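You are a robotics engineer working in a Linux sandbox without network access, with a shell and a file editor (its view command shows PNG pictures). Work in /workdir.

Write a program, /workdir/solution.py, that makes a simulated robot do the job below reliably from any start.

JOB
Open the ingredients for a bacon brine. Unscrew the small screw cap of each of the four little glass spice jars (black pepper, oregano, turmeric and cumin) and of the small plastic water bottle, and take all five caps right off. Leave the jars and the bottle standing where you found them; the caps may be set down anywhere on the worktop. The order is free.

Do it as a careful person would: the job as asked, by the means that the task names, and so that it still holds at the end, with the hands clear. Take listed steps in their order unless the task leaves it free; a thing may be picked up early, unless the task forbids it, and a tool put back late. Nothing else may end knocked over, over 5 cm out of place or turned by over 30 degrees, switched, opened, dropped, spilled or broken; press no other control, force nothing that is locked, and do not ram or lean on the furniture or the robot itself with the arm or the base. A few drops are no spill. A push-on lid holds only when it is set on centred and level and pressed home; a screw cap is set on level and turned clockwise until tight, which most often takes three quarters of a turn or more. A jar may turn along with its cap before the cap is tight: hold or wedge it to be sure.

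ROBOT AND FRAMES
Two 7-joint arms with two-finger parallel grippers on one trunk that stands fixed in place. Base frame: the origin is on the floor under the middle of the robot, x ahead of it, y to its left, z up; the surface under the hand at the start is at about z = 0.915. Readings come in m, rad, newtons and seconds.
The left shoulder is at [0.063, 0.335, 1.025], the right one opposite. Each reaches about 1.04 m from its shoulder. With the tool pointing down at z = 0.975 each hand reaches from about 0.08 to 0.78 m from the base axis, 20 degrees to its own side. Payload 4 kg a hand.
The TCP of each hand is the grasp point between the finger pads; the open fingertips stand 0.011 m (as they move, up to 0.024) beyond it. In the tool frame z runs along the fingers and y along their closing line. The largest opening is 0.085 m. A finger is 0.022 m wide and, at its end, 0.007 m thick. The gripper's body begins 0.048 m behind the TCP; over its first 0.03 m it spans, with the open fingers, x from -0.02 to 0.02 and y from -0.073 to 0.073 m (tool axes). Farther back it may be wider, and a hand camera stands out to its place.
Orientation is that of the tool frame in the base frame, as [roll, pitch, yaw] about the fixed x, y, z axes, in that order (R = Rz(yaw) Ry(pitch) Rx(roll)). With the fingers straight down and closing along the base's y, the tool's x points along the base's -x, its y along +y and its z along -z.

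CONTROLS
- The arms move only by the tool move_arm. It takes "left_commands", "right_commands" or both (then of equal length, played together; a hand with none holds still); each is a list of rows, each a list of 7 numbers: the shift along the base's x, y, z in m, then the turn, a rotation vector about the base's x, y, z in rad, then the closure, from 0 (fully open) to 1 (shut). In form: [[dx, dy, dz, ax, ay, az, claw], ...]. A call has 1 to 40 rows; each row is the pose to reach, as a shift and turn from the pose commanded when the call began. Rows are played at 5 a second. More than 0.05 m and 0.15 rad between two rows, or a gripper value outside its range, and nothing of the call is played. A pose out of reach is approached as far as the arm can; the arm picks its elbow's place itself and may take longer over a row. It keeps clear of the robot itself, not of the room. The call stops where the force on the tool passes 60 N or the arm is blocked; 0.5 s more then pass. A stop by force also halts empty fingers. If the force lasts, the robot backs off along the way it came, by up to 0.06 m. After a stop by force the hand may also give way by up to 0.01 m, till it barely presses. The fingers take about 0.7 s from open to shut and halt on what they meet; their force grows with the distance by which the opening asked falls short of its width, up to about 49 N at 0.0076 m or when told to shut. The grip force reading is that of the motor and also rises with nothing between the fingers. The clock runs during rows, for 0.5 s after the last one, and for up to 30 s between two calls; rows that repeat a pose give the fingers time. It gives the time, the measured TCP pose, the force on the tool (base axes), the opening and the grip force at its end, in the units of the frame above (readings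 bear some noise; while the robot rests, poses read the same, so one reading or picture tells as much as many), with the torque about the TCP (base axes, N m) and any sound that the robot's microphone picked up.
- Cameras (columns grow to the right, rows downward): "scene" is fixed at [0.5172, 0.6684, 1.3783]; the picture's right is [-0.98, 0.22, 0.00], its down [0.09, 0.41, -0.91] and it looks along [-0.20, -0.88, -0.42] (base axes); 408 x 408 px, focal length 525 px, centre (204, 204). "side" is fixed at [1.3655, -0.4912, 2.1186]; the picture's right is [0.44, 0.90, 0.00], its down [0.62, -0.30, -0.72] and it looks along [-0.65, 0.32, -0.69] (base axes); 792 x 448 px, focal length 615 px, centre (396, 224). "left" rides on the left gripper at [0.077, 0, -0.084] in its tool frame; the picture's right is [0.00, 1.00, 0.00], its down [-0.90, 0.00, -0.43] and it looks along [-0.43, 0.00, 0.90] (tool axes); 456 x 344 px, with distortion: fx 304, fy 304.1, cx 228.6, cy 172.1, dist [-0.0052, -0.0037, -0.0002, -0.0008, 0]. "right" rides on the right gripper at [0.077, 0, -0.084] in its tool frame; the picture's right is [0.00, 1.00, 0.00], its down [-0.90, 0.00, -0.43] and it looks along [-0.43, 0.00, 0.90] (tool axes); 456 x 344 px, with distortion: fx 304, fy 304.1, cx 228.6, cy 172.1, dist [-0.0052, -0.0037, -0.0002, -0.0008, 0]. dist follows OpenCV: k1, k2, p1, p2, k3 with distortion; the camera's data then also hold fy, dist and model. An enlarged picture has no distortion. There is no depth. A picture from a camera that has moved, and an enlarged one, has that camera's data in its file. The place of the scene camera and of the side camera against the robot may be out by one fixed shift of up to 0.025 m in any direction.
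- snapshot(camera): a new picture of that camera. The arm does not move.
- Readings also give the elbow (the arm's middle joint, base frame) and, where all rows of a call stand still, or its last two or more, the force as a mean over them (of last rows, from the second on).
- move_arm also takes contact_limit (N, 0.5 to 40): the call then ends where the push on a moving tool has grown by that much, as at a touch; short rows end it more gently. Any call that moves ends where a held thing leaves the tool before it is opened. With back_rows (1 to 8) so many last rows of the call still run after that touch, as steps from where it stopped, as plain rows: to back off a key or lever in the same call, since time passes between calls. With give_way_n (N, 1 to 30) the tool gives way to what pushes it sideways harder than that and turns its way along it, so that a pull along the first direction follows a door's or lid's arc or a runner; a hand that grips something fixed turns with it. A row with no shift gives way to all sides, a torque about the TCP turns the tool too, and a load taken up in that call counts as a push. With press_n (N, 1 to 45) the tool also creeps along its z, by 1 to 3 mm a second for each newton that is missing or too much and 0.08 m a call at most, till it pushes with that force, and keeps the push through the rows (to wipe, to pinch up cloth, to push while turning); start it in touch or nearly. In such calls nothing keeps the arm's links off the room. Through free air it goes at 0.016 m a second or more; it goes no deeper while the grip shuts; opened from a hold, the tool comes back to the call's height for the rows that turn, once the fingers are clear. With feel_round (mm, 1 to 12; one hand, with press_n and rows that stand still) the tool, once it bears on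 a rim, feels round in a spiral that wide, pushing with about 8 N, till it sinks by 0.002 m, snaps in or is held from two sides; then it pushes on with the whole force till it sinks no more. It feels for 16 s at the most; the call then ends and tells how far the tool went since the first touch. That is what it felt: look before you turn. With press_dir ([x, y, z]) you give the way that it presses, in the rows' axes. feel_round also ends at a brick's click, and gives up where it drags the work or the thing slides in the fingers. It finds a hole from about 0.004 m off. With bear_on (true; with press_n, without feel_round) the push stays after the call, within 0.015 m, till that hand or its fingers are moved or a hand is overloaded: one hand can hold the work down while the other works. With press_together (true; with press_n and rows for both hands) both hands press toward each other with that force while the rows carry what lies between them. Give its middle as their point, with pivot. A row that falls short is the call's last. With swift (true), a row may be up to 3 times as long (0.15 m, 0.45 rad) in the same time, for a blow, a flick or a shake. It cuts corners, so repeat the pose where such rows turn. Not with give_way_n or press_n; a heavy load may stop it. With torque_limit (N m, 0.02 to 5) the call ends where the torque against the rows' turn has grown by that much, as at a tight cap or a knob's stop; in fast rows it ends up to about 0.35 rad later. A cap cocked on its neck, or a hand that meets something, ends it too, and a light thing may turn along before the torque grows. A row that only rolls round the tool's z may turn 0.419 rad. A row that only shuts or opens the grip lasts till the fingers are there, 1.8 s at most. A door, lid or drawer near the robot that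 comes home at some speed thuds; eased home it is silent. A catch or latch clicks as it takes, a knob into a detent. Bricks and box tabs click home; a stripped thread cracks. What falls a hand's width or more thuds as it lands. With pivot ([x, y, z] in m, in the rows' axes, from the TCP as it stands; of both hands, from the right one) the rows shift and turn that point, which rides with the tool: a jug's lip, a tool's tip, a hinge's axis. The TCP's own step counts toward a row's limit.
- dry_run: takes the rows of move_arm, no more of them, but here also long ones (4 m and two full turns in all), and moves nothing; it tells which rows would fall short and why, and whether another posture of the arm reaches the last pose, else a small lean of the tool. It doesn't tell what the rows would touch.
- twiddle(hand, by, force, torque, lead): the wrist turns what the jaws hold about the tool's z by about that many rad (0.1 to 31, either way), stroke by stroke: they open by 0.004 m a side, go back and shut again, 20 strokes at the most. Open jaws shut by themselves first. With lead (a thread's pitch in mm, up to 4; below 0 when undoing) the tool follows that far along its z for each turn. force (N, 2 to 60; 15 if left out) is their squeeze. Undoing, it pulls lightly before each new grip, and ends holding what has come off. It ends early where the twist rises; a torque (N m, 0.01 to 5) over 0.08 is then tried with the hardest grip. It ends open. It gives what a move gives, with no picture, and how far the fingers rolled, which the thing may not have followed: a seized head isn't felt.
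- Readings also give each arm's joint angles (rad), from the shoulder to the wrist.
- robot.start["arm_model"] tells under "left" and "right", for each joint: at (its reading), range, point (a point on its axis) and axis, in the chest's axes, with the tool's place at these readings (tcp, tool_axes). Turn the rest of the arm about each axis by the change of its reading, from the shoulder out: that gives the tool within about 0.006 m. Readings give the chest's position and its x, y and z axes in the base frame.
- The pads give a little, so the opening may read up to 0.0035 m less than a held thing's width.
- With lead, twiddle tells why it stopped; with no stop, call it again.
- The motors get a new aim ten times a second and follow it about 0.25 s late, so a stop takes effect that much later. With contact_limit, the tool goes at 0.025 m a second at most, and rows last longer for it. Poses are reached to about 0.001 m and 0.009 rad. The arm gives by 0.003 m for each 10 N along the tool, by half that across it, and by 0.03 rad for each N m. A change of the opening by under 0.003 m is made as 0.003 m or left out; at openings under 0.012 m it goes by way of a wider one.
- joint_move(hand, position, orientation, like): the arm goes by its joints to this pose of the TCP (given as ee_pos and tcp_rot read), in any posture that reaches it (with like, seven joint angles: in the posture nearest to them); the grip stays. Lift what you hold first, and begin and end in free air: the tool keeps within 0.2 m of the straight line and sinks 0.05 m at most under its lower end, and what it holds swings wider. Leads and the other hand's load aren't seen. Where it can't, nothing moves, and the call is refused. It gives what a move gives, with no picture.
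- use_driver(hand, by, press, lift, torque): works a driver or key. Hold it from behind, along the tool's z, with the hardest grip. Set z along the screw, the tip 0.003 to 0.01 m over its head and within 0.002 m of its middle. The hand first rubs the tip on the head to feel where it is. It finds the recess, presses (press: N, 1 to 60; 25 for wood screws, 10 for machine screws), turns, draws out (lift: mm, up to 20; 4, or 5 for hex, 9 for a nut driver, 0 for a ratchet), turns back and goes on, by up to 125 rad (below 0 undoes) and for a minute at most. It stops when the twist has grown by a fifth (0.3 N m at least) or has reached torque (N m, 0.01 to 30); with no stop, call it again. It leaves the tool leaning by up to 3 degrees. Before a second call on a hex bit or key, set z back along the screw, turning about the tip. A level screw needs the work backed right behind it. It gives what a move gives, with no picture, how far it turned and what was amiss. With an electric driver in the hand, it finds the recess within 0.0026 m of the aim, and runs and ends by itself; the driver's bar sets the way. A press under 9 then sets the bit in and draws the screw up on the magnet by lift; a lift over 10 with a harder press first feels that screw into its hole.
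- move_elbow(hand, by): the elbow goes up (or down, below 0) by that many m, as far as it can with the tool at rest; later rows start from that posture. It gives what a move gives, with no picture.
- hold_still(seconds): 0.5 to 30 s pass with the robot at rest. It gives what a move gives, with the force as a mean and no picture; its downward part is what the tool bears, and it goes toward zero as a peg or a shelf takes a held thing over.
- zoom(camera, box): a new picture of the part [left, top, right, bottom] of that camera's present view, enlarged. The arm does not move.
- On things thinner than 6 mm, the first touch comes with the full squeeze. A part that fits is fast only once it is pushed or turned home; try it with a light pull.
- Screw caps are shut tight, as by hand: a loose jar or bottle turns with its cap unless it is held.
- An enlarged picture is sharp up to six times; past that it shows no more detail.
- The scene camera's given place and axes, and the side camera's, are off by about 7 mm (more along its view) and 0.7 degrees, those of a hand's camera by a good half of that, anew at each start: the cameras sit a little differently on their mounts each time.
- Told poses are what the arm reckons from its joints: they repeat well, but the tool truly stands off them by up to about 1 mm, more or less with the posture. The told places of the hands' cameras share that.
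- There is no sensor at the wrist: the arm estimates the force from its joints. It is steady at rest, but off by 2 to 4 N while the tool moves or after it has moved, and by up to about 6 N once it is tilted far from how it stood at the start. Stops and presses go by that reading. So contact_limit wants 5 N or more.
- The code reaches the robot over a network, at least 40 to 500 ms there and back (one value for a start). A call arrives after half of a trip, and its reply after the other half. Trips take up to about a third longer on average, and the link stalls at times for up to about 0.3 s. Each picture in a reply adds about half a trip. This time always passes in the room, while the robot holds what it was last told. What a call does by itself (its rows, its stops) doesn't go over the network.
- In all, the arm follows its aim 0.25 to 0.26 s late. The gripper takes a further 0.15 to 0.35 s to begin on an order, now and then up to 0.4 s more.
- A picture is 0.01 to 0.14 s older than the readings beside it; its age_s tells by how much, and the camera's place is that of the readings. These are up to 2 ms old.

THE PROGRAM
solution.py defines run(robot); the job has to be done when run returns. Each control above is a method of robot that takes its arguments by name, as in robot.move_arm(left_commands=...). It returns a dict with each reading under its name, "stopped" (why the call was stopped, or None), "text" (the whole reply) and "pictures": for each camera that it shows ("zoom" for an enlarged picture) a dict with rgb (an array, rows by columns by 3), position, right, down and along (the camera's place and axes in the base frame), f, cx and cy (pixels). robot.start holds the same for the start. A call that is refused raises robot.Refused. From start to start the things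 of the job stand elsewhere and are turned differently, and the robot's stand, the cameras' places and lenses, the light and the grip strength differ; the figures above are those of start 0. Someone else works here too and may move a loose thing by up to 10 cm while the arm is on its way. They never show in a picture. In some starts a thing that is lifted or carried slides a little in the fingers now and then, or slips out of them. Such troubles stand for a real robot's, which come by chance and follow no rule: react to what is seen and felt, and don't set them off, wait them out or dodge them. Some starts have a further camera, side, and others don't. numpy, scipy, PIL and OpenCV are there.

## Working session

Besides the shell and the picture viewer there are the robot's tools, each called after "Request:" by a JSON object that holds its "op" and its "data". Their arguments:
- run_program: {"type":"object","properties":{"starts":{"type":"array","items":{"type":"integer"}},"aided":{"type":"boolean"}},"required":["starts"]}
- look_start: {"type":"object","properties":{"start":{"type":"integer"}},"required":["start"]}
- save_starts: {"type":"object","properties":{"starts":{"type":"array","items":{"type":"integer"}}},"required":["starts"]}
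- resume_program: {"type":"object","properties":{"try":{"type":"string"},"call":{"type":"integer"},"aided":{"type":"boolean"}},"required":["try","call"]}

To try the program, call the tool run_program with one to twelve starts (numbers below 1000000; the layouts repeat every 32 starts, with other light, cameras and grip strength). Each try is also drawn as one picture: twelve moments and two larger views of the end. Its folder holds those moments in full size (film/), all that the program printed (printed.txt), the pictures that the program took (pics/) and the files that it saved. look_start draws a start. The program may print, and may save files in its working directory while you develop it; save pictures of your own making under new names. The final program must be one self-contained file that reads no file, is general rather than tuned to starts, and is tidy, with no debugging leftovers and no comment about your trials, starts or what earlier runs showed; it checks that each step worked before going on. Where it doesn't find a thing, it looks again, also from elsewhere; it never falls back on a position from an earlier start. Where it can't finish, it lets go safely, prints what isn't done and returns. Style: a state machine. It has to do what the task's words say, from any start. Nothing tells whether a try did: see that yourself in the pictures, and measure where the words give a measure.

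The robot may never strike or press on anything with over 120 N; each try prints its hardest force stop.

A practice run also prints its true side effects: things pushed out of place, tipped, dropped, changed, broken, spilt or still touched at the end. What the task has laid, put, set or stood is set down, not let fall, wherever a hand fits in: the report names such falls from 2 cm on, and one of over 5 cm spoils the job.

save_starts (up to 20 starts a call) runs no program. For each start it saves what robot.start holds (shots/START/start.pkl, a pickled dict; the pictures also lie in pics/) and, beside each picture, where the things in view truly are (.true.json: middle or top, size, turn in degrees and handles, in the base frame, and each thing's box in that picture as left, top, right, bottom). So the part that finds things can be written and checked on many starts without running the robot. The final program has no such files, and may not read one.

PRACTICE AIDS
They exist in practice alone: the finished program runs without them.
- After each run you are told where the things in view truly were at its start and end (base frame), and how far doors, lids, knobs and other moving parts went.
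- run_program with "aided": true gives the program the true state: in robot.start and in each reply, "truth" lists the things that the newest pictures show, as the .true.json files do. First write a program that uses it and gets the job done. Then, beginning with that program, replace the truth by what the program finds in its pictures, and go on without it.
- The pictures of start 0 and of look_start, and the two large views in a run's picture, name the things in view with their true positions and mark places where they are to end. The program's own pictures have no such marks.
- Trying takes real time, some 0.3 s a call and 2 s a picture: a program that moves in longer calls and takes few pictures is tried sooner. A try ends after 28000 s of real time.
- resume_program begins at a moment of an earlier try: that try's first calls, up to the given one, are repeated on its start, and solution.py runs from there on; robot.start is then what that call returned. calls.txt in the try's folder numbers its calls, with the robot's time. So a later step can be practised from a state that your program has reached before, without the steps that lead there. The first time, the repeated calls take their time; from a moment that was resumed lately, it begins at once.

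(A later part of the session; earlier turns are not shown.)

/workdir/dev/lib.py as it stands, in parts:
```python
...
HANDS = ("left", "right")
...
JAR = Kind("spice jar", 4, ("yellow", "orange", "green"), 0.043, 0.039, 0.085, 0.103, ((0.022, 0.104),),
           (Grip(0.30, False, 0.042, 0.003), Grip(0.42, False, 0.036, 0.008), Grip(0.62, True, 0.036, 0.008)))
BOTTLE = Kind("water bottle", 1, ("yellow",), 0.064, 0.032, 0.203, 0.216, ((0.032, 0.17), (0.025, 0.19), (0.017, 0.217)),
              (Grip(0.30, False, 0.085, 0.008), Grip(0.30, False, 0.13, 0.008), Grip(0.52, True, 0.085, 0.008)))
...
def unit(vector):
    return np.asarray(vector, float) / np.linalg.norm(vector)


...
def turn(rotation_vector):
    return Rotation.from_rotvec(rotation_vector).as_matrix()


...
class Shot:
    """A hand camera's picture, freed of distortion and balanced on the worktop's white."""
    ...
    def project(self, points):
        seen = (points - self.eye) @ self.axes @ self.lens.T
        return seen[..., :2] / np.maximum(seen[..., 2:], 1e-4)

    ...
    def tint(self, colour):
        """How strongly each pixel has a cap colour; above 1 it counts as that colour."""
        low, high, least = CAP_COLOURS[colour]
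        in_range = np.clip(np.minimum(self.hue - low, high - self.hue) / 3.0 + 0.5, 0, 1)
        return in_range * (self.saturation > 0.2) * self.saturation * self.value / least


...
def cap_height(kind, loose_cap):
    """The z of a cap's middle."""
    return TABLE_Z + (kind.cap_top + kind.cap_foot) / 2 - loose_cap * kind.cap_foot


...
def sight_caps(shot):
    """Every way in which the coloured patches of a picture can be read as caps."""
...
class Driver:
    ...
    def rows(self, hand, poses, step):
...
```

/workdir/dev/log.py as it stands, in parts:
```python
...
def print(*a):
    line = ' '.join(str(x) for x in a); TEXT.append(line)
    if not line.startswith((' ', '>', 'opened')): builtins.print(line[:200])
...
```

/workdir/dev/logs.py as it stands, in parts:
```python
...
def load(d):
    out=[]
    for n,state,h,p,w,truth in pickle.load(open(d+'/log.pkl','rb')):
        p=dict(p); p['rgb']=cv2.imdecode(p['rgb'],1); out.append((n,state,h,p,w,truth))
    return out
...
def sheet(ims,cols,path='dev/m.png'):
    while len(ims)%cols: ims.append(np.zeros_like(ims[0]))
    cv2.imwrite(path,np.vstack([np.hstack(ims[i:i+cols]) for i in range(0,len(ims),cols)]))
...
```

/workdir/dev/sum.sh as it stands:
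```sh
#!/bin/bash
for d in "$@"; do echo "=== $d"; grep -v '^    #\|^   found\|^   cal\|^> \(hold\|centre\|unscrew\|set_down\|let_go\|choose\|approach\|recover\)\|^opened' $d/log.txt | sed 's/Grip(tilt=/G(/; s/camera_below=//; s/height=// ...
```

Request:
{"op": "run_program", "data": {"starts": [200,201,202,208,211,215,219,220,221,222,223,228]}}

```text
start 200: the program ran to its end; ended at 749 s after 384 calls; force stops 0; side effects: none; picture: runs/010_start200/film.png
truly, at the start (base frame, m): spice jar middle [0.43, -0.027, 0.965], turned 122.0 degrees; spice jar middle [0.395, 0.23, 0.965], turned 107.0 degrees; spice jar middle [0.443, 0.093, 0.965], turned 2.0 degrees; spice jar middle [0.511, -0.198, 0.965], turned 131.0 degrees; water bottle middle [0.558, -0.309, 1.021], turned 79.0 degrees; lid middle [0.443, 0.093, 1.009], turned 2.0 degrees; lid middle [0.395, 0.23, 1.009], turned 107.0 degrees; lid middle [0.558, -0.309, 1.125], turned 78.0 degrees; lid middle [0.511, -0.198, 1.009], turned 131.0 degrees; lid middle [0.43, -0.027, 1.009], turned 122.0 degrees
truly, at the end (base frame, m): spice jar middle [0.43, -0.027, 0.965], turned 123.0 degrees; spice jar middle [0.393, 0.232, 0.965], turned 109.0 degrees; spice jar middle [0.443, 0.094, 0.965], turned 2.0 degrees; spice jar middle [0.508, -0.198, 0.965], turned 129.0 degrees; water bottle middle [0.556, -0.31, 1.021], turned 78.0 degrees
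All five caps are off and lie on the worktop.

start 201: the program ran to its end; ended at 723 s after 355 calls; force stops 0; side effects: none; picture: runs/010_start201/film.png
truly, at the start (base frame, m): spice jar middle [0.489, 0.044, 0.965], turned -105.0 degrees; spice jar middle [0.558, 0.419, 0.965], turned -8.0 degrees; spice jar middle [0.478, 0.169, 0.965], turned 32.0 degrees; spice jar middle [0.376, -0.112, 0.965], turned -138.0 degrees; water bottle middle [0.399, -0.335, 1.021], turned -141.0 degrees; lid middle [0.399, -0.335, 1.125], turned -141.0 degrees; lid middle [0.376, -0.112, 1.009], turned -138.0 degrees; lid middle [0.478, 0.169, 1.009], turned 32.0 degrees; lid middle [0.489, 0.044, 1.009], turned -105.0 degrees; lid middle [0.558, 0.419, 1.009], turned -8.0 degrees
truly, at the end (base frame, m): spice jar middle [0.489, 0.045, 0.965], turned -104.0 degrees; spice jar middle [0.558, 0.419, 0.965], turned -8.0 degrees; spice jar middle [0.478, 0.169, 0.965], turned 33.0 degrees; spice jar middle [0.374, -0.112, 0.965], turned -136.0 degrees; water bottle middle [0.398, -0.335, 1.021], turned -141.0 degrees; lid middle [0.477, -0.473, 0.921], turned 159.0 degrees
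truly, parts that move: disposer button slides from 0 (shut) to 6 (open) mm: -0 at the start, -0 to -0 on the way, -0 at the end
All five caps are off and lie on the worktop.

start 202: the program ran to its end; ended at 771 s after 376 calls; force stops 0; side effects: none; picture: runs/010_start202/film.png
truly, at the start (base frame, m): spice jar middle [0.544, 0.02, 0.965], turned 174.0 degrees; spice jar middle [0.584, 0.184, 0.965], turned -173.0 degrees; spice jar middle [0.453, 0.119, 0.965], turned 60.0 degrees; spice jar middle [0.434, -0.198, 0.965], turned -30.0 degrees; water bottle middle [0.647, -0.348, 1.021], turned -153.0 degrees; lid middle [0.453, 0.119, 1.009], turned 60.0 degrees; lid middle [0.434, -0.198, 1.009], turned -30.0 degrees; lid middle [0.544, 0.02, 1.009], turned 174.0 degrees; lid middle [0.584, 0.184, 1.009], turned -173.0 degrees; lid middle [0.647, -0.348, 1.125], turned -153.0 degrees
truly, at the end (base frame, m): spice jar middle [0.544, 0.02, 0.965], turned 174.0 degrees; spice jar middle [0.585, 0.183, 0.965], turned -173.0 degrees; spice jar middle [0.453, 0.119, 0.965], turned 60.0 degrees; spice jar middle [0.434, -0.198, 0.965], turned -30.0 degrees; water bottle middle [0.647, -0.348, 1.021], turned -153.0 degrees
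truly, parts that move: disposer button slides from 0 (shut) to 6 (open) mm: -0 at the start, -0 to -0 on the way, -0 at the end
All five caps are off and lie on the worktop.

start 208: the program ran to its end; ended at 942 s after 403 calls; force stops 0; side effects: none; picture: runs/010_start208/film.png
truly, at the start (base frame, m): spice jar middle [0.429, 0.002, 0.965], turned -131.0 degrees; spice jar middle [0.32, 0.293, 0.965], turned -84.0 degrees; spice jar middle [0.492, 0.121, 0.965], turned 35.0 degrees; spice jar middle [0.49, -0.189, 0.965], turned 9.0 degrees; water bottle middle [0.427, -0.395, 1.021], turned 66.0 degrees; lid middle [0.492, 0.121, 1.009], turned 35.0 degrees; lid middle [0.427, -0.395, 1.125], turned 66.0 degrees; lid middle [0.429, 0.002, 1.009], turned -131.0 degrees; lid middle [0.49, -0.189, 1.009], turned 9.0 degrees; lid middle [0.32, 0.293, 1.009], turned -84.0 degrees
truly, at the end (base frame, m): spice jar middle [0.429, 0.002, 0.965], turned -131.0 degrees; spice jar middle [0.319, 0.293, 0.965], turned -83.0 degrees; spice jar middle [0.492, 0.12, 0.965], turned 35.0 degrees; spice jar middle [0.49, -0.189, 0.965], turned 9.0 degrees; water bottle middle [0.426, -0.395, 1.021], turned 66.0 degrees; lid middle [0.368, 0.38, 0.924], turned -146.0 degrees
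truly, parts that move: disposer button slides from 0 (shut) to 6 (open) mm: -0 at the start, -0 to -0 on the way, -0 at the end; soap pump slides from 0 (shut) to 14 (open) mm: -0 at the start, -0 to -0 on the way, -0 at the end
set_down: the cap of the spice jar with the green cap at [0.59, 0.04] isn't under the hand
All five caps are off and lie on the worktop.

start 211: the program ran to its end; ended at 720 s after 396 calls; force stops 0; side effects: none; picture: runs/010_start211/film.png
truly, at the start (base frame, m): spice jar middle [0.682, 0.049, 0.965], turned -139.0 degrees; spice jar middle [0.539, 0.357, 0.965], turned -67.0 degrees; spice jar middle [0.677, 0.206, 0.965], turned 148.0 degrees; spice jar middle [0.657, -0.04, 0.965], turned 119.0 degrees; water bottle middle [0.611, -0.259, 1.021], turned 135.0 degrees; lid middle [0.611, -0.259, 1.125], turned 135.0 degrees; lid middle [0.539, 0.357, 1.009], turned -67.0 degrees; lid middle [0.657, -0.04, 1.009], turned 119.0 degrees; lid middle [0.677, 0.206, 1.009], turned 148.0 degrees; lid middle [0.682, 0.049, 1.009], turned -139.0 degrees
truly, at the end (base frame, m): spice jar middle [0.682, 0.049, 0.965], turned -138.0 degrees; spice jar middle [0.539, 0.36, 0.965], turned -65.0 degrees; spice jar middle [0.677, 0.208, 0.965], turned 149.0 degrees; spice jar middle [0.657, -0.038, 0.965], turned 124.0 degrees; water bottle middle [0.611, -0.259, 1.021], turned 136.0 degrees
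truly, parts that move: disposer button slides from 0 (shut) to 6 (open) mm: -0 at the start, -0 to -0 on the way, -0 at the end
All five caps are off and lie on the worktop.

start 215: the program ran to its end; ended at 741 s after 373 calls; force stops 0; side effects: none; picture: runs/010_start215/film.png
truly, at the start (base frame, m): spice jar middle [0.516, 0.002, 0.965], turned 147.0 degrees; spice jar middle [0.418, 0.268, 0.965], turned -24.0 degrees; spice jar middle [0.474, 0.169, 0.965], turned 66.0 degrees; spice jar middle [0.581, -0.171, 0.965], turned 10.0 degrees; water bottle middle [0.39, -0.318, 1.021], turned -6.0 degrees; lid middle [0.39, -0.318, 1.125], turned -6.0 degrees; lid middle [0.474, 0.169, 1.009], turned 66.0 degrees; lid middle [0.418, 0.268, 1.009], turned -24.0 degrees; lid middle [0.516, 0.002, 1.009], turned 147.0 degrees; lid middle [0.581, -0.171, 1.009], turned 10.0 degrees
truly, at the end (base frame, m): spice jar middle [0.516, 0.004, 0.965], turned 147.0 degrees; spice jar middle [0.418, 0.269, 0.965], turned -23.0 degrees; spice jar middle [0.473, 0.171, 0.965], turned 67.0 degrees; spice jar middle [0.581, -0.168, 0.965], turned 14.0 degrees; water bottle middle [0.389, -0.318, 1.021], turned -7.0 degrees; lid middle [0.409, -0.416, 0.921], turned -67.0 degrees; lid middle [0.468, 0.355, 0.924], turned -83.0 degrees
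All five caps are off and lie on the worktop.

start 219: the program ran to its end; ended at 669 s after 355 calls; force stops 0; side effects: none; picture: runs/010_start219/film.png
truly, at the start (base frame, m): spice jar middle [0.55, -0.107, 0.965], turned 89.0 degrees; spice jar middle [0.397, 0.127, 0.965], turned 69.0 degrees; spice jar middle [0.631, 0.06, 0.965], turned -164.0 degrees; spice jar middle [0.384, -0.186, 0.965], turned 30.0 degrees; water bottle middle [0.571, -0.323, 1.021], turned 65.0 degrees; lid middle [0.397, 0.127, 1.009], turned 69.0 degrees; lid middle [0.384, -0.186, 1.009], turned 30.0 degrees; lid middle [0.571, -0.323, 1.125], turned 65.0 degrees; lid middle [0.55, -0.107, 1.009], turned 89.0 degrees; lid middle [0.631, 0.06, 1.009], turned -164.0 degrees
truly, at the end (base frame, m): spice jar middle [0.549, -0.109, 0.965], turned 87.0 degrees; spice jar middle [0.395, 0.126, 0.965], turned 69.0 degrees; spice jar middle [0.631, 0.059, 0.965], turned -164.0 degrees; spice jar middle [0.383, -0.186, 0.965], turned 29.0 degrees; water bottle middle [0.571, -0.323, 1.021], turned 65.0 degrees
truly, parts that move: disposer button slides from 0 (shut) to 6 (open) mm: -0 at the start, -0 to -0 on the way, -0 at the end
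All five caps are off and lie on the worktop.

start 220: the program ran to its end; ended at 909 s after 449 calls; force stops 0; side effects: none; picture: runs/010_start220/film.png
truly, at the start (base frame, m): spice jar middle [0.469, -0.117, 0.965], turned -1.0 degrees; spice jar middle [0.431, 0.243, 0.965], turned -30.0 degrees; spice jar middle [0.615, 0.074, 0.965], turned 18.0 degrees; spice jar middle [0.548, -0.166, 0.965], turned 90.0 degrees; water bottle middle [0.544, -0.342, 1.021], turned 88.0 degrees; lid middle [0.431, 0.243, 1.009], turned -30.0 degrees; lid middle [0.469, -0.117, 1.009], turned -1.0 degrees; lid middle [0.544, -0.342, 1.125], turned 88.0 degrees; lid middle [0.548, -0.166, 1.009], turned 90.0 degrees; lid middle [0.615, 0.074, 1.009], turned 18.0 degrees
truly, at the end (base frame, m): spice jar middle [0.468, -0.119, 0.965], turned -2.0 degrees; spice jar middle [0.43, 0.243, 0.965], turned -28.0 degrees; spice jar middle [0.615, 0.074, 0.965], turned 18.0 degrees; spice jar middle [0.548, -0.165, 0.965], turned 93.0 degrees; water bottle middle [0.545, -0.34, 1.021], turned 89.0 degrees; lid middle [0.481, 0.329, 0.924], turned -68.0 degrees
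centre: the cap of the water bottle with the yellow cap at [0.55, -0.34] isn't under the hand
All five caps are off and lie on the worktop.

start 221: the program ran to its end; ended at 677 s after 349 calls; force stops 0; side effects: none; picture: runs/010_start221/film.png
truly, at the start (base frame, m): spice jar middle [0.435, -0.125, 0.965], turned 83.0 degrees; spice jar middle [0.564, 0.249, 0.965], turned 103.0 degrees; spice jar middle [0.603, 0.008, 0.965], turned 174.0 degrees; spice jar middle [0.595, -0.274, 0.965], turned -105.0 degrees; water bottle middle [0.451, -0.398, 1.021], turned -96.0 degrees; lid middle [0.451, -0.398, 1.125], turned -96.0 degrees; lid middle [0.435, -0.125, 1.009], turned 83.0 degrees; lid middle [0.603, 0.008, 1.009], turned 174.0 degrees; lid middle [0.564, 0.249, 1.009], turned 103.0 degrees; lid middle [0.595, -0.274, 1.009], turned -105.0 degrees
truly, at the end (base frame, m): spice jar middle [0.435, -0.125, 0.965], turned 83.0 degrees; spice jar middle [0.564, 0.25, 0.965], turned 104.0 degrees; spice jar middle [0.603, 0.009, 0.965], turned 175.0 degrees; spice jar middle [0.596, -0.272, 0.965], turned -105.0 degrees; water bottle middle [0.451, -0.398, 1.021], turned -96.0 degrees
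truly, parts that move: disposer button slides from 0 (shut) to 6 (open) mm: -0 at the start, -0 to -0 on the way, -0 at the end
All five caps are off and lie on the worktop.

start 222: the program ran to its end; ended at 737 s after 364 calls; force stops 0; side effects: none; picture: runs/010_start222/film.png
truly, at the start (base frame, m): spice jar middle [0.518, -0.027, 0.965], turned 44.0 degrees; spice jar middle [0.488, 0.235, 0.965], turned 151.0 degrees; spice jar middle [0.402, 0.145, 0.965], turned 26.0 degrees; spice jar middle [0.394, -0.208, 0.965], turned -97.0 degrees; water bottle middle [0.574, -0.305, 1.021], turned 32.0 degrees; lid middle [0.402, 0.145, 1.009], turned 26.0 degrees; lid middle [0.394, -0.208, 1.009], turned -97.0 degrees; lid middle [0.488, 0.235, 1.009], turned 151.0 degrees; lid middle [0.518, -0.027, 1.009], turned 44.0 degrees; lid middle [0.574, -0.305, 1.125], turned 32.0 degrees
truly, at the end (base frame, m): spice jar middle [0.518, -0.027, 0.965], turned 44.0 degrees; spice jar middle [0.487, 0.234, 0.965], turned 152.0 degrees; spice jar middle [0.402, 0.145, 0.965], turned 26.0 degrees; spice jar middle [0.394, -0.208, 0.965], turned -97.0 degrees; water bottle middle [0.574, -0.305, 1.021], turned 32.0 degrees; lid middle [0.474, -0.388, 0.921], turned -31.0 degrees; lid middle [0.469, 0.333, 0.924], turned 112.0 degrees; lid middle [0.411, -0.307, 0.924], turned -179.0 degrees
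All five caps are off and lie on the worktop.

start 223: the program ran to its end; ended at 746 s after 366 calls; force stops 0; side effects: none; picture: runs/010_start223/film.png
truly, at the start (base frame, m): spice jar middle [0.413, -0.082, 0.965], turned -109.0 degrees; spice jar middle [0.56, 0.31, 0.965], turned -118.0 degrees; spice jar middle [0.447, 0.076, 0.965], turned -177.0 degrees; spice jar middle [0.639, -0.153, 0.965], turned -10.0 degrees; water bottle middle [0.464, -0.22, 1.021], turned 92.0 degrees; lid middle [0.464, -0.22, 1.125], turned 92.0 degrees; lid middle [0.447, 0.076, 1.009], turned -177.0 degrees; lid middle [0.413, -0.082, 1.009], turned -109.0 degrees; lid middle [0.56, 0.31, 1.009], turned -118.0 degrees; lid middle [0.639, -0.153, 1.009], turned -10.0 degrees
truly, at the end (base frame, m): spice jar middle [0.413, -0.083, 0.965], turned -109.0 degrees; spice jar middle [0.56, 0.309, 0.965], turned -117.0 degrees; spice jar middle [0.448, 0.076, 0.965], turned -176.0 degrees; spice jar middle [0.639, -0.153, 0.965], turned -10.0 degrees; water bottle middle [0.464, -0.22, 1.021], turned 92.0 degrees; lid middle [0.492, -0.378, 0.921], turned 32.0 degrees
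truly, parts that move: disposer button slides from 0 (shut) to 6 (open) mm: -0 at the start, -0 to -0 on the way, -0 at the end
All five caps are off and lie on the worktop.

start 228: the program ran to its end; ended at 827 s after 418 calls; force stops 0; side effects: none; picture: runs/010_start228/film.png
truly, at the start (base frame, m): spice jar middle [0.631, -0.057, 0.965], turned -100.0 degrees; spice jar middle [0.432, 0.176, 0.965], turned 160.0 degrees; spice jar middle [0.604, 0.07, 0.965], turned 99.0 degrees; spice jar middle [0.591, -0.27, 0.965], turned -118.0 degrees; water bottle middle [0.53, -0.379, 1.021], turned -16.0 degrees; lid middle [0.432, 0.176, 1.009], turned 160.0 degrees; lid middle [0.53, -0.379, 1.125], turned -16.0 degrees; lid middle [0.604, 0.07, 1.009], turned 99.0 degrees; lid middle [0.591, -0.27, 1.009], turned -118.0 degrees; lid middle [0.631, -0.057, 1.009], turned -100.0 degrees
truly, at the end (base frame, m): spice jar middle [0.631, -0.057, 0.965], turned -100.0 degrees; spice jar middle [0.432, 0.176, 0.965], turned 160.0 degrees; spice jar middle [0.604, 0.07, 0.965], turned 100.0 degrees; spice jar middle [0.591, -0.27, 0.965], turned -118.0 degrees; water bottle middle [0.53, -0.379, 1.021], turned -15.0 degrees
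truly, parts that move: disposer button slides from 0 (shut) to 6 (open) mm: -0 at the start, -0 to -0 on the way, -0 at the end; soap pump slides from 0 (shut) to 14 (open) mm: -0 at the start, -0 to -0 on the way, -0 at the end
centre: the cap of the water bottle with the yellow cap at [0.53, -0.38] isn't under the hand
All five caps are off and lie on the worktop.
```

```bash
cd /workdir; dev/sum.sh runs/010_start208 runs/010_start220 runs/010_start228; grep -l "left the tool" runs/010*/log.txt
```

```text
=== runs/010_start208
> survey t=0 call 0
   cpu 5.8
   plan green cap at [0.49, 0.12] left G(0.3, False, 0.042, 0.003) az 280 b1 lean 0.00 stroke [ 60. 140.] score 3.90
   centred [0.4887 0.1206] []
set_down: the cap of the green cap at [0.59, 0.04] isn't under the hand
> survey t=240 call 98
   cpu 6.6
   plan orange cap at [0.43, 0.0] right G(0.62, True, 0.036, 0.008) az 0 b0 lean 0.00 stroke [340. 380.] score 3.57
   centred [0.4295 0.0012] []
   plan yellow cap at [0.49, -0.19] left G(0.3, False, 0.042, 0.003) az 340 b1 lean 0.00 stroke [300. 380.] score 3.92
   centred [ 0.4892 -0.1885] []
   plan water bottle with the yellow cap at [0.42, -0.39] left G(0.3, False, 0.13, 0.008) az 250 b0 lean 0.00 stroke [ 20. 120.] score 4.00
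   centred [ 0.4231 -0.3944] []
   plan yellow cap at [0.32, 0.29] right G(0.3, False, 0.042, 0.003) az 90 b1 lean 0.00 stroke [230. 310.] score 3.90
   centred [0.3184 0.2931] []
> survey t=873 call 379
   cpu 5.1
> finish t=942 call 403
All five caps are off and lie on the worktop.
=== runs/010_start220
> survey t=0 call 0
   cpu 5.1
   plan yellow cap at [0.55, -0.17] right G(0.62, True, 0.036, 0.008) az 60 b0 lean -0.44 stroke [250. 280.] score 1.96
> make_room t=58 call 22
   plan yellow cap at [0.58, -0.18] left G(0.62, True, 0.036, 0.008) az 260 b0 lean 0.00 stroke [240. 280.] score 3.38
   centred [ 0.5777 -0.1819] []
> put_back t=226 call 111
   plan orange cap at [0.47, -0.12] right G(0.3, False, 0.042, 0.003) az 330 b1 lean 0.00 stroke [290. 370.] score 3.91
   centred [ 0.4686 -0.1198] []
   plan water bottle with the yellow cap at [0.54, -0.34] left G(0.3, False, 0.085, 0.008) az 330 b1 lean 0.00 stroke [280. 380.] score 4.00
centre: the cap of the water bottle with the yellow cap at [0.55, -0.34] isn't under the hand
> survey t=444 call 222
   cpu 7.8
   plan green cap at [0.61, 0.07] right G(0.3, False, 0.042, 0.003) az 0 b1 lean 0.00 stroke [320. 400.] score 3.92
   centred [0.615  0.0732] []
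   plan yellow cap at [0.43, 0.24] right G(0.3, False, 0.042, 0.003) az 80 b1 lean 0.00 stroke [ 40. 120.] score 3.90
   centred [0.4306 0.2418] []
   plan water bottle with the yellow cap at [0.55, -0.34] left G(0.3, False, 0.085, 0.008) az 340 b0 lean 0.00 stroke [290. 390.] score 4.00
   centred [ 0.5463 -0.3397] []
> survey t=855 call 426
> finish t=907 call 448
All five caps are off and lie on the worktop.
=== runs/010_start228
> survey t=0 call 0
   cpu 5.3
   plan yellow cap at [0.59, -0.27] left G(0.3, False, 0.042, 0.003) az 340 b1 lean 0.00 stroke [300. 380.] score 3.85
   centred [ 0.5916 -0.2679] []
   plan water bottle with the yellow cap at [0.53, -0.38] left G(0.3, False, 0.085, 0.008) az 330 b0 lean 0.00 stroke [280. 380.] score 4.00
centre: the cap of the water bottle with the yellow cap at [0.53, -0.38] isn't under the hand
> survey t=243 call 126
   cpu 5.8
   plan green cap at [0.6, 0.07] right G(0.3, False, 0.042, 0.003) az 0 b1 lean 0.00 stroke [320. 400.] score 3.92
   centred [0.6038 0.0716] []
   plan orange cap at [0.63, -0.06] left G(0.3, False, 0.042, 0.003) az 0 b1 lean 0.00 stroke [320. 400.] score 3.92
   cpu 6.0
   centred [ 0.6321 -0.0575] []
   cpu 5.4
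   plan yellow cap at [0.43, 0.18] right G(0.3, False, 0.042, 0.003) az 80 b1 lean 0.00 stroke [220. 300.] score 3.90
   cpu 5.0
   centred [0.4321 0.1767] []
   plan water bottle with the yellow cap at [0.53, -0.38] left G(0.3, False, 0.13, 0.008) az 280 b0 lean 0.00 stroke [230. 330.] score 3.84
   cpu 5.9
   centred [ 0.5291 -0.3782] []
> survey t=768 call 396
   cpu 5.3
> finish t=827 call 418
All five caps are off and lie on the worktop.
    #327 638s move_ l n4 [0.4822, 0.2632, 0.9396] F [0.9, 1.2, 0.4] Mz 0.06 w 0.0387 46.2 q [0.2, 0.39, 0.06, 1.73, -0.03, 1.02, 0.92] EXTRA ["stopped in row 4 (left hand): the force on the tool changed by as much as was asked; the commanded pose now lies on the row's line, as far along as the tool got"] stopped in row 4 (left hand): the force on the tool changed by as much as was asked; the commanded pose now lies o
```

View /workdir/runs/010_start208/film.png

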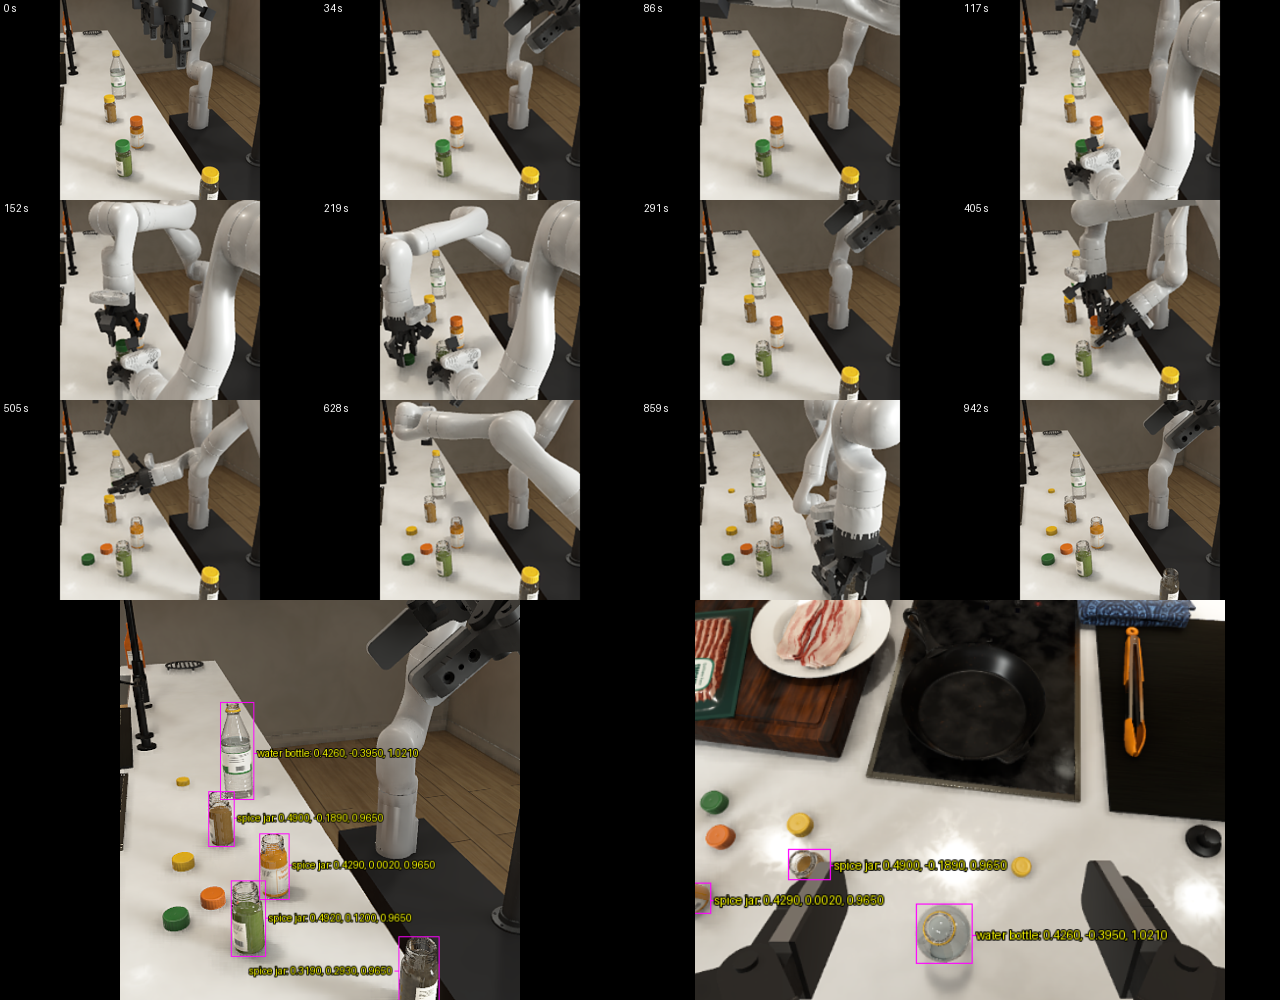

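```bash
cd /workdir; for d in 208 220 228; do grep -n -B4 "isn't under the hand" runs/010_start$d/log.txt | cut -c1-200; done; python3 dev/logs.py 010_start208:84-96 010_start220:205-220 010_start228:110-124
```

```text
73-    #86 215s move_ r n6 [0.5885, 0.0366, 0.9544] F [0.6, 1.0, 1.2] Mz 0.01 w 0.0384 51.0 q [0.58, 0.9, -0.08, 0.74, 0.06, 1.5, 1.82]  
74-    #87 217s move_ r n4 [0.5885, 0.0368, 0.9395] F [0.5, 1.1, 4.9] Mz 0.0 w 0.0384 51.3 q [0.58, 0.91, -0.08, 0.78, 0.06, 1.46, 1.81]  
75-    #88 219s move_ r n1 [0.5884, 0.0367, 0.9394] F [0.9, 1.3, 1.0] Mz 0.0 w 0.0512 0.1 q [0.58, 0.91, -0.08, 0.78, 0.06, 1.46, 1.82]  
76-    #89 221s move_ r n6 [0.5881, 0.0368, 1.0562] F [2.2, 0.6, 0.8] Mz -0.05 w 0.0512 0.2 q [0.59, 0.97, -0.08, 0.27, 0.06, 1.9, 1.83]  
77:set_down: the cap of the spice jar with the green cap at [0.59, 0.04] isn't under the hand
181-    #208 420s move_ r n1 [0.4351, -0.4649, 1.2605] F [-0.1, 0.3, -3.3] Mz -0.08 w 0.0484 0.2 q [-0.95, -0.05, 0.08, 1.63, -0.95, 1.52, 0.33]  
182-    #209 424s joint r n0 [0.5458, -0.3418, 1.2104] F [0.2, 1.4, -2.6] Mz -0.19 w 0.0484 0.0 q [-0.05, 0.37, -0.04, 0.88, 0.01, 1.78, 0.37]  
183-    #210 425s move_ r n1 [0.5452, -0.3419, 1.1825] F [-0.3, 0.4, -1.5] Mz -0.02 w 0.0484 0.0 q [-0.04, 0.45, -0.04, 0.83, 0.02, 1.86, 0.37]  
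184-    #213 430s move_ r n13 [0.547, -0.3399, 1.1826] F [0.5, 0.3, -1.5] Mz -0.24 w 0.0484 0.1 q [0.12, 0.46, 0.3, 0.83, -0.13, 1.87, -1.29]  
185:centre: the cap of the water bottle with the yellow cap at [0.55, -0.34] isn't under the hand
91-    #112 219s move_ r n1 [0.3309, -0.3781, 1.4403] F [-0.3, 0.7, 0.4] Mz -0.13 w 0.048 0.1 q [-1.02, -0.42, 0.02, 1.22, -0.76, 1.71, 0.68]  
92-    #113 222s joint r n0 [0.5289, -0.377, 1.2096] F [1.3, -1.0, 0.7] Mz 0.03 w 0.048 0.1 q [-0.14, 0.32, -0.05, 0.95, 0.02, 1.75, 0.44]  
93-    #114 224s move_ r n1 [0.5285, -0.3776, 1.1824] F [1.2, -0.4, 0.2] Mz -0.05 w 0.048 0.1 q [-0.11, 0.41, -0.0, 0.9, 0.0, 1.83, 0.45]  
94-    #117 228s move_ r n13 [0.5318, -0.3753, 1.1835] F [1.4, 0.2, 0.6] Mz 0.04 w 0.048 0.0 q [0.07, 0.42, 0.32, 0.89, -0.14, 1.85, -1.2]  
95:centre: the cap of the water bottle with the yellow cap at [0.53, -0.38] isn't under the hand
010_start208 91 right []
010_start208 93 right []
010_start220 205 right [('spice', 'orange', 'loose', 0.89, [0.538, -0.051]), ('water', 'yellow', '', 0.78, [0.54, -0.341]), ('spice', 'yellow', 'loose', 0.87, [0.668, -0.212]), ('water', 'yellow', 'loose', 0.41, [0.67, -0.21]), ('spice', 'yellow', '', 0.62, [0.42, 0.253]), ('spice', 'yellow', 'loose', 0.51, [0.422, 0.465]), ('spice', 'green', '', 0.88, [0.608, 0.081]), ('spice', 'green', 'loose', 0.86, [0.657, 0.248])]
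010_start220 212 right [('water', 'yellow', '', 0.78, [0.544, -0.344])]
010_start220 215 right [('water', 'yellow', '', 0.53, [0.542, -0.334]), ('spice', 'yellow', 'loose', 0.81, [0.673, -0.209])]
010_start220 217 right [('water', 'yellow', '', 0.59, [0.542, -0.334]), ('spice', 'yellow', 'loose', 0.87, [0.673, -0.209])]
010_start228 116 right [('water', 'yellow', '', 0.8, [0.535, -0.375])]
010_start228 119 right [('spice', 'yellow', 'loose', 0.84, [0.671, -0.205])]
010_start228 121 right [('spice', 'yellow', 'loose', 0.84, [0.671, -0.206])]
```

View /workdir/dev/m.png

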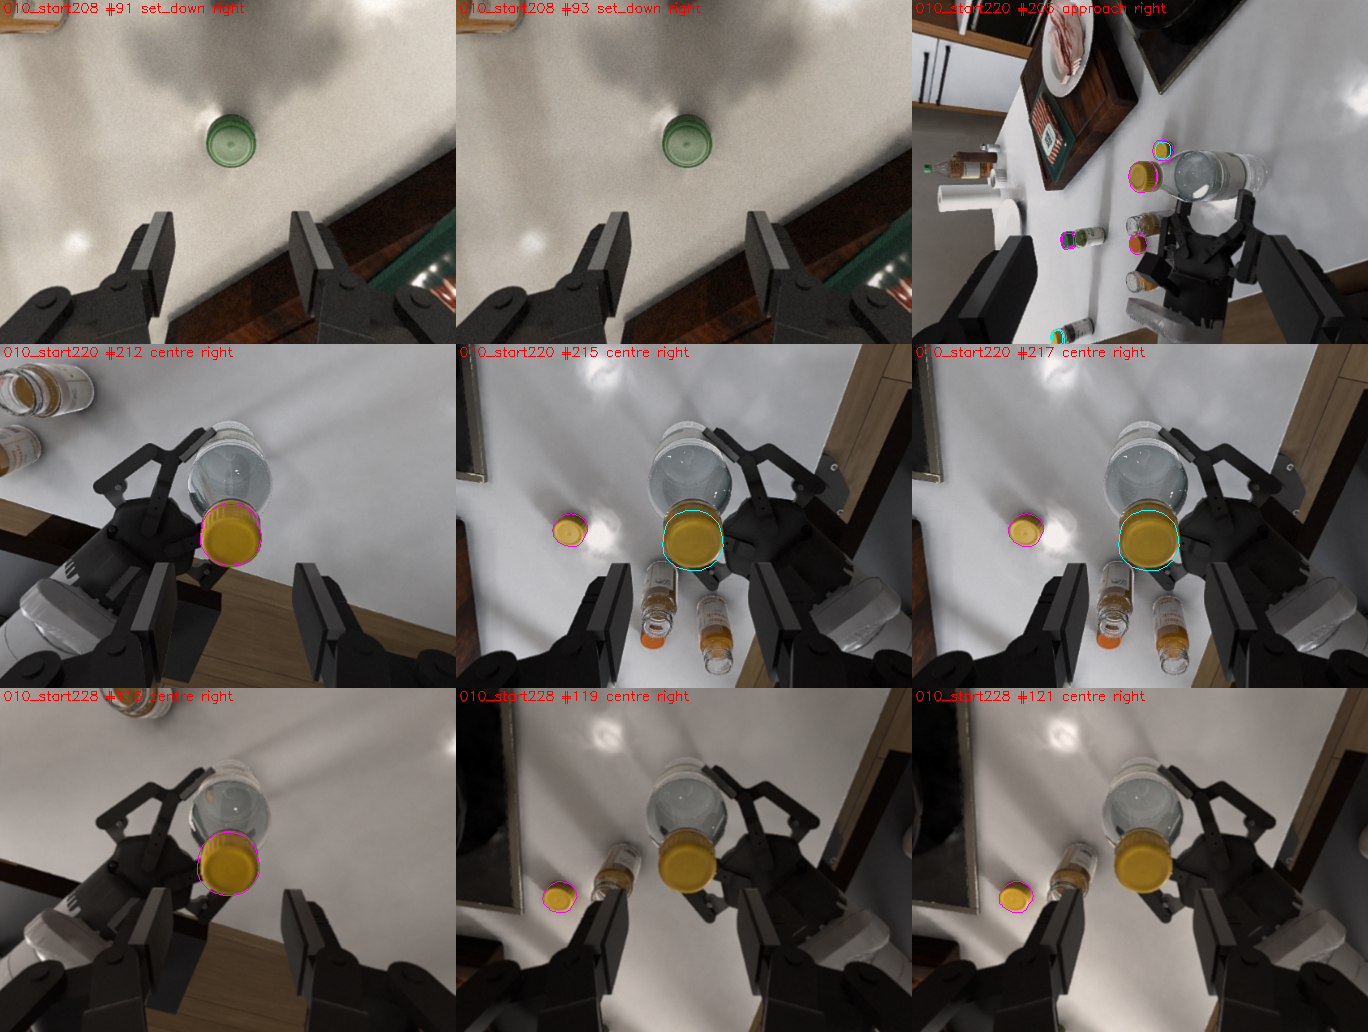

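```bash
cd /workdir; cat > dev/t11.py <<'E'
import sys; sys.path.insert(0,'dev')
from logs import *
ims=[]
for d,n,col,c in (('010_start208',91,'green',(230,140)),('010_start220',212,'yellow',(231,190)),('010_start220',215,'yellow',(237,190)),('010_start228',116,'yellow',(229,175)),('010_start228',119,'yellow',(230,175))):
    l=[l for l in load('runs/'+d) if l[0]==n][0]
    s=Shot(l[2],l[3],l[4]); im=cv2.undistort(l[3]['rgb'],s.lens,np.array(l[3]['dist']))[...,::-1]
    f=lambda a: cv2.resize(np.ascontiguousarray(a[c[1]-50:c[1]+50,c[0]-45:c[0]+45]),None,fx=3,fy=3,interpolation=cv2.INTER_CUBIC)
    g=lambda a: f(np.dstack([np.clip(a,0,255).astype(np.uint8)]*3))
    ims.append(np.vstack([f(im),g(s.tint(col)*100),g(s.saturation*255)]))
    print(d,n,[(round(float(s.hue[c[1]+k,c[0]])),round(float(s.saturation[c[1]+k,c[0]]),2),round(float(s.value[c[1]+k,c[0]]),2)) for k in range(-40,36,5)])
sheet(ims,5)
E
python3 dev/t11.py
```

```text
010_start208 91 [(41, 0.02, 0.64), (60, 0.03, 0.61), (167, 0.01, 0.53), (112, 0.2, 0.28), (124, 0.36, 0.37), (117, 0.39, 0.4), (123, 0.21, 0.56), (112, 0.17, 0.7), (120, 0.14, 0.78), (120, 0.19, 0.72), (121, 0.12, 0.89), (120, 0.14, 0.82), (118, 0.15, 0.81), (122, 0.18, 0.74), (344, 0.01, 0.98), (217, 0.01, 1.02)]
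010_start220 212 [(196, 0.05, 0.76), (39, 0.25, 0.54), (41, 0.77, 0.74), (39, 0.66, 0.81), (42, 0.76, 0.85), (43, 0.76, 0.96), (45, 0.85, 0.92), (44, 0.86, 0.88), (44, 0.86, 0.88), (44, 0.86, 0.87), (44, 0.86, 0.83), (44, 0.87, 0.82), (44, 0.87, 0.81), (44, 0.87, 0.77), (43, 0.84, 0.73), (33, 0.36, 0.55)]
010_start220 215 [(186, 0.05, 0.78), (43, 0.12, 0.47), (38, 0.64, 0.56), (38, 0.58, 0.64), (41, 0.72, 0.64), (43, 0.78, 0.84), (44, 0.77, 0.95), (43, 0.77, 0.84), (43, 0.76, 0.83), (43, 0.75, 0.83), (43, 0.76, 0.83), (43, 0.76, 0.84), (43, 0.75, 0.85), (43, 0.76, 0.83), (43, 0.78, 0.81), (38, 0.29, 0.3)]
010_start228 116 [(179, 0.04, 0.74), (42, 0.06, 0.58), (39, 0.63, 0.79), (39, 0.67, 0.81), (41, 0.79, 0.75), (43, 0.82, 0.91), (45, 0.87, 0.94), (44, 0.88, 0.9), (45, 0.87, 0.89), (45, 0.88, 0.88), (44, 0.88, 0.86), (44, 0.88, 0.84), (44, 0.89, 0.82), (44, 0.89, 0.76), (44, 0.77, 0.77), (41, 0.05, 0.44)]
010_start228 119 [(177, 0.04, 0.78), (35, 0.21, 0.52), (39, 0.65, 0.62), (38, 0.62, 0.63), (42, 0.81, 0.63), (44, 0.78, 0.91), (43, 0.8, 0.84), (43, 0.78, 0.84), (43, 0.79, 0.84), (43, 0.77, 0.87), (43, 0.79, 0.86), (43, 0.78, 0.89), (43, 0.78, 0.87), (43, 0.8, 0.78), (43, 0.61, 0.58), (41, 0.02, 0.51)]
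```

View /workdir/dev/m.png

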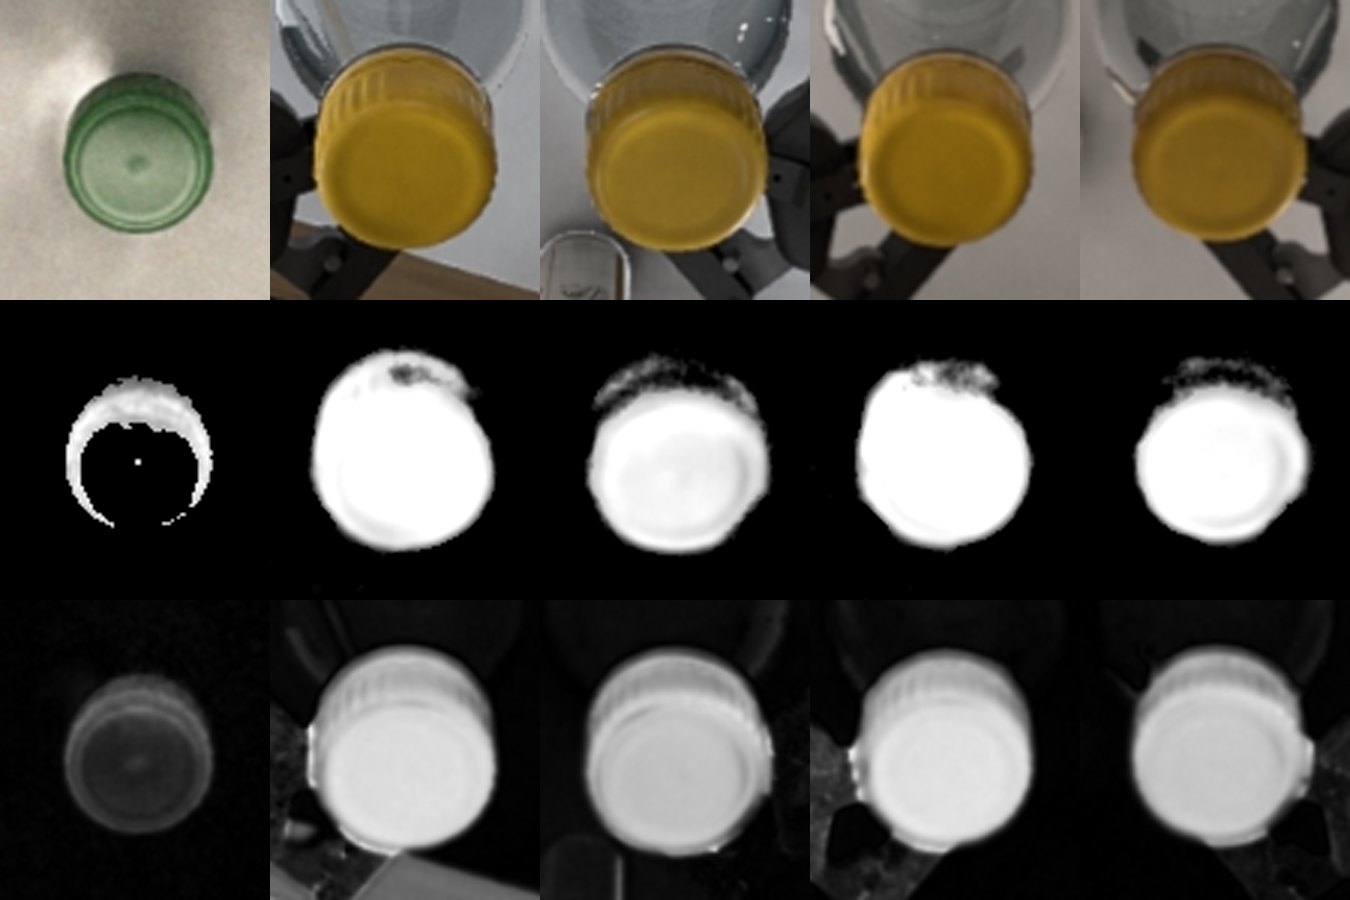

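```bash
cd /workdir; cat > dev/t12.py <<'E'
import sys,glob; sys.path.insert(0,'dev')
from logs import *
import lib
from collections import defaultdict
from multiprocessing import Pool
def one(d):
    L=load(d); rows=[]; stat=defaultdict(list); false=[]
    for n,state,h,p,w,truth in L:
        s=Shot(h,p,w); ss=sight_caps(s); lids=[np.array(t['centre']) for t in truth or [] if t['name']=='lid']; good=set()
        for c in lids:
            kind=BOTTLE if c[2]>1.1 or c[2]<0.9225 else JAR; loose=c[2]<0.95
            m=[x for x in ss if x.kind is kind and x.loose_cap==loose and np.linalg.norm(x.place[:2]-c[:2])<0.02]
            dist=np.linalg.norm(s.eye-c); px=s.project(c)
            key=(kind.name[:5],'loose' if loose else 'on','near' if dist<0.27 and state in('centre','set_down','make_room') and abs(px[0]-228)<30 else 'far')
            stat[key].append(bool(m))
            if m:
                x=max(m,key=lambda x:x.merit); rows.append((key,x,c)); good|={y.patch for y in m}
        false+=[(d,n,x.kind.name,x.colour,x.loose_cap,round(x.merit,2),x.place[:2].round(3).tolist()) for x in ss if x.patch not in good and x.merit>0.7]
    res=defaultdict(list)
    for h in HANDS:
        R=[r for r in rows if r[1].hand==h]
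        def f(e,raw=False):
            out=[]
            for key,x,c in R:
                eye=x.eye+x.axes@(e[:3]*0.004); way=x.axes@turn(e[3:]*0.007)@x.ray; z=cap_height(x.kind,x.loose_cap); t=way*(z-eye[2])/way[2]; dd=(eye+t-c)[:2]
                u=unit([*way[:2]]); out.append([dd@u,dd@[-u[1],u[0]]] if raw else dd/(0.0022*np.linalg.norm(t)))
            return out if raw else np.append(np.ravel(out),e)
        e=least_squares(f,np.zeros(6),loss='soft_l1').x
        for (key,x,c),r in zip(R,f(e,True)): res[key+(x.colour,)].append([*r,x.merit])
    return dict(stat),dict(res),false
def main():
    dirs=sorted(glob.glob('runs/007*')+glob.glob('runs/009*'))
    S=defaultdict(list); Rr=defaultdict(list); F=[]
    with Pool(2) as P:
        for s,r,f in P.map(one,dirs):
            for k in s: S[k]+=s[k]
            for k in r: Rr[k]+=r[k]
            F+=f
    for k in sorted(S): print(k,sum(S[k]),len(S[k]))
    for k in sorted(Rr):
        a=np.array(Rr[k]); print(k,len(a),'mean',(a[:,:2].mean(0)*1e3).round(2),'sd',(a[:,:2].std(0)*1e3).round(2),'max',(np.abs(a[:,:2]).max()*1e3).round(1),'merit',a[:,2].mean().round(2))
    print('false',len(F)); pickle.dump(F,open('dev/false.pkl','wb'))
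if __name__=='__main__': main()
E
time python3 dev/t12.py
```

```text
('spice', 'loose', 'far') 489 1322
('spice', 'loose', 'near') 71 75
('spice', 'on', 'far') 930 2002
('spice', 'on', 'near') 151 158
('water', 'loose', 'far') 64 153
('water', 'loose', 'near') 0 1
('water', 'on', 'far') 216 617
('water', 'on', 'near') 36 38
('spice', 'loose', 'far', 'green') 145 mean [-0.17 -0.21] sd [0.92 0.86] max 3.1 merit 0.86
('spice', 'loose', 'far', 'orange') 137 mean [ 0.06 -0.11] sd [1.13 0.91] max 4.0 merit 0.93
('spice', 'loose', 'far', 'yellow') 207 mean [0.15 0.21] sd [1.12 1.05] max 4.7 merit 0.91
('spice', 'loose', 'near', 'green') 18 mean [-0.04 -0.31] sd [0.85 0.51] max 2.5 merit 0.84
('spice', 'loose', 'near', 'orange') 17 mean [-0.12 -0.17] sd [0.82 0.82] max 2.6 merit 0.94
('spice', 'loose', 'near', 'yellow') 36 mean [-0.07 -0.22] sd [1.11 0.75] max 2.3 merit 0.89
('spice', 'on', 'far', 'green') 212 mean [-0.59 -0.14] sd [0.94 0.62] max 4.7 merit 0.9
('spice', 'on', 'far', 'orange') 220 mean [-1.22 -0.02] sd [1.5  0.77] max 5.6 merit 0.82
('spice', 'on', 'far', 'yellow') 498 mean [-0.25 -0.11] sd [1.38 0.97] max 12.1 merit 0.93
('spice', 'on', 'near', 'green') 37 mean [-0.18 -0.21] sd [0.77 0.61] max 2.0 merit 0.84
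('spice', 'on', 'near', 'orange') 38 mean [-0.63  0.09] sd [0.97 0.62] max 2.7 merit 0.76
('spice', 'on', 'near', 'yellow') 76 mean [ 0.17 -0.18] sd [1.16 0.74] max 4.8 merit 0.84
('water', 'loose', 'far', 'yellow') 64 mean [-0.09  0.09] sd [1.36 0.79] max 6.5 merit 0.96
('water', 'on', 'far', 'yellow') 216 mean [-1.19  0.05] sd [1.54 0.68] max 7.8 merit 0.85
('water', 'on', 'near', 'yellow') 36 mean [0.33 0.01] sd [1.12 0.64] max 2.5 merit 0.77
false 529
real	1m17.371s
user	2m30.416s
sys	0m1.010s
```

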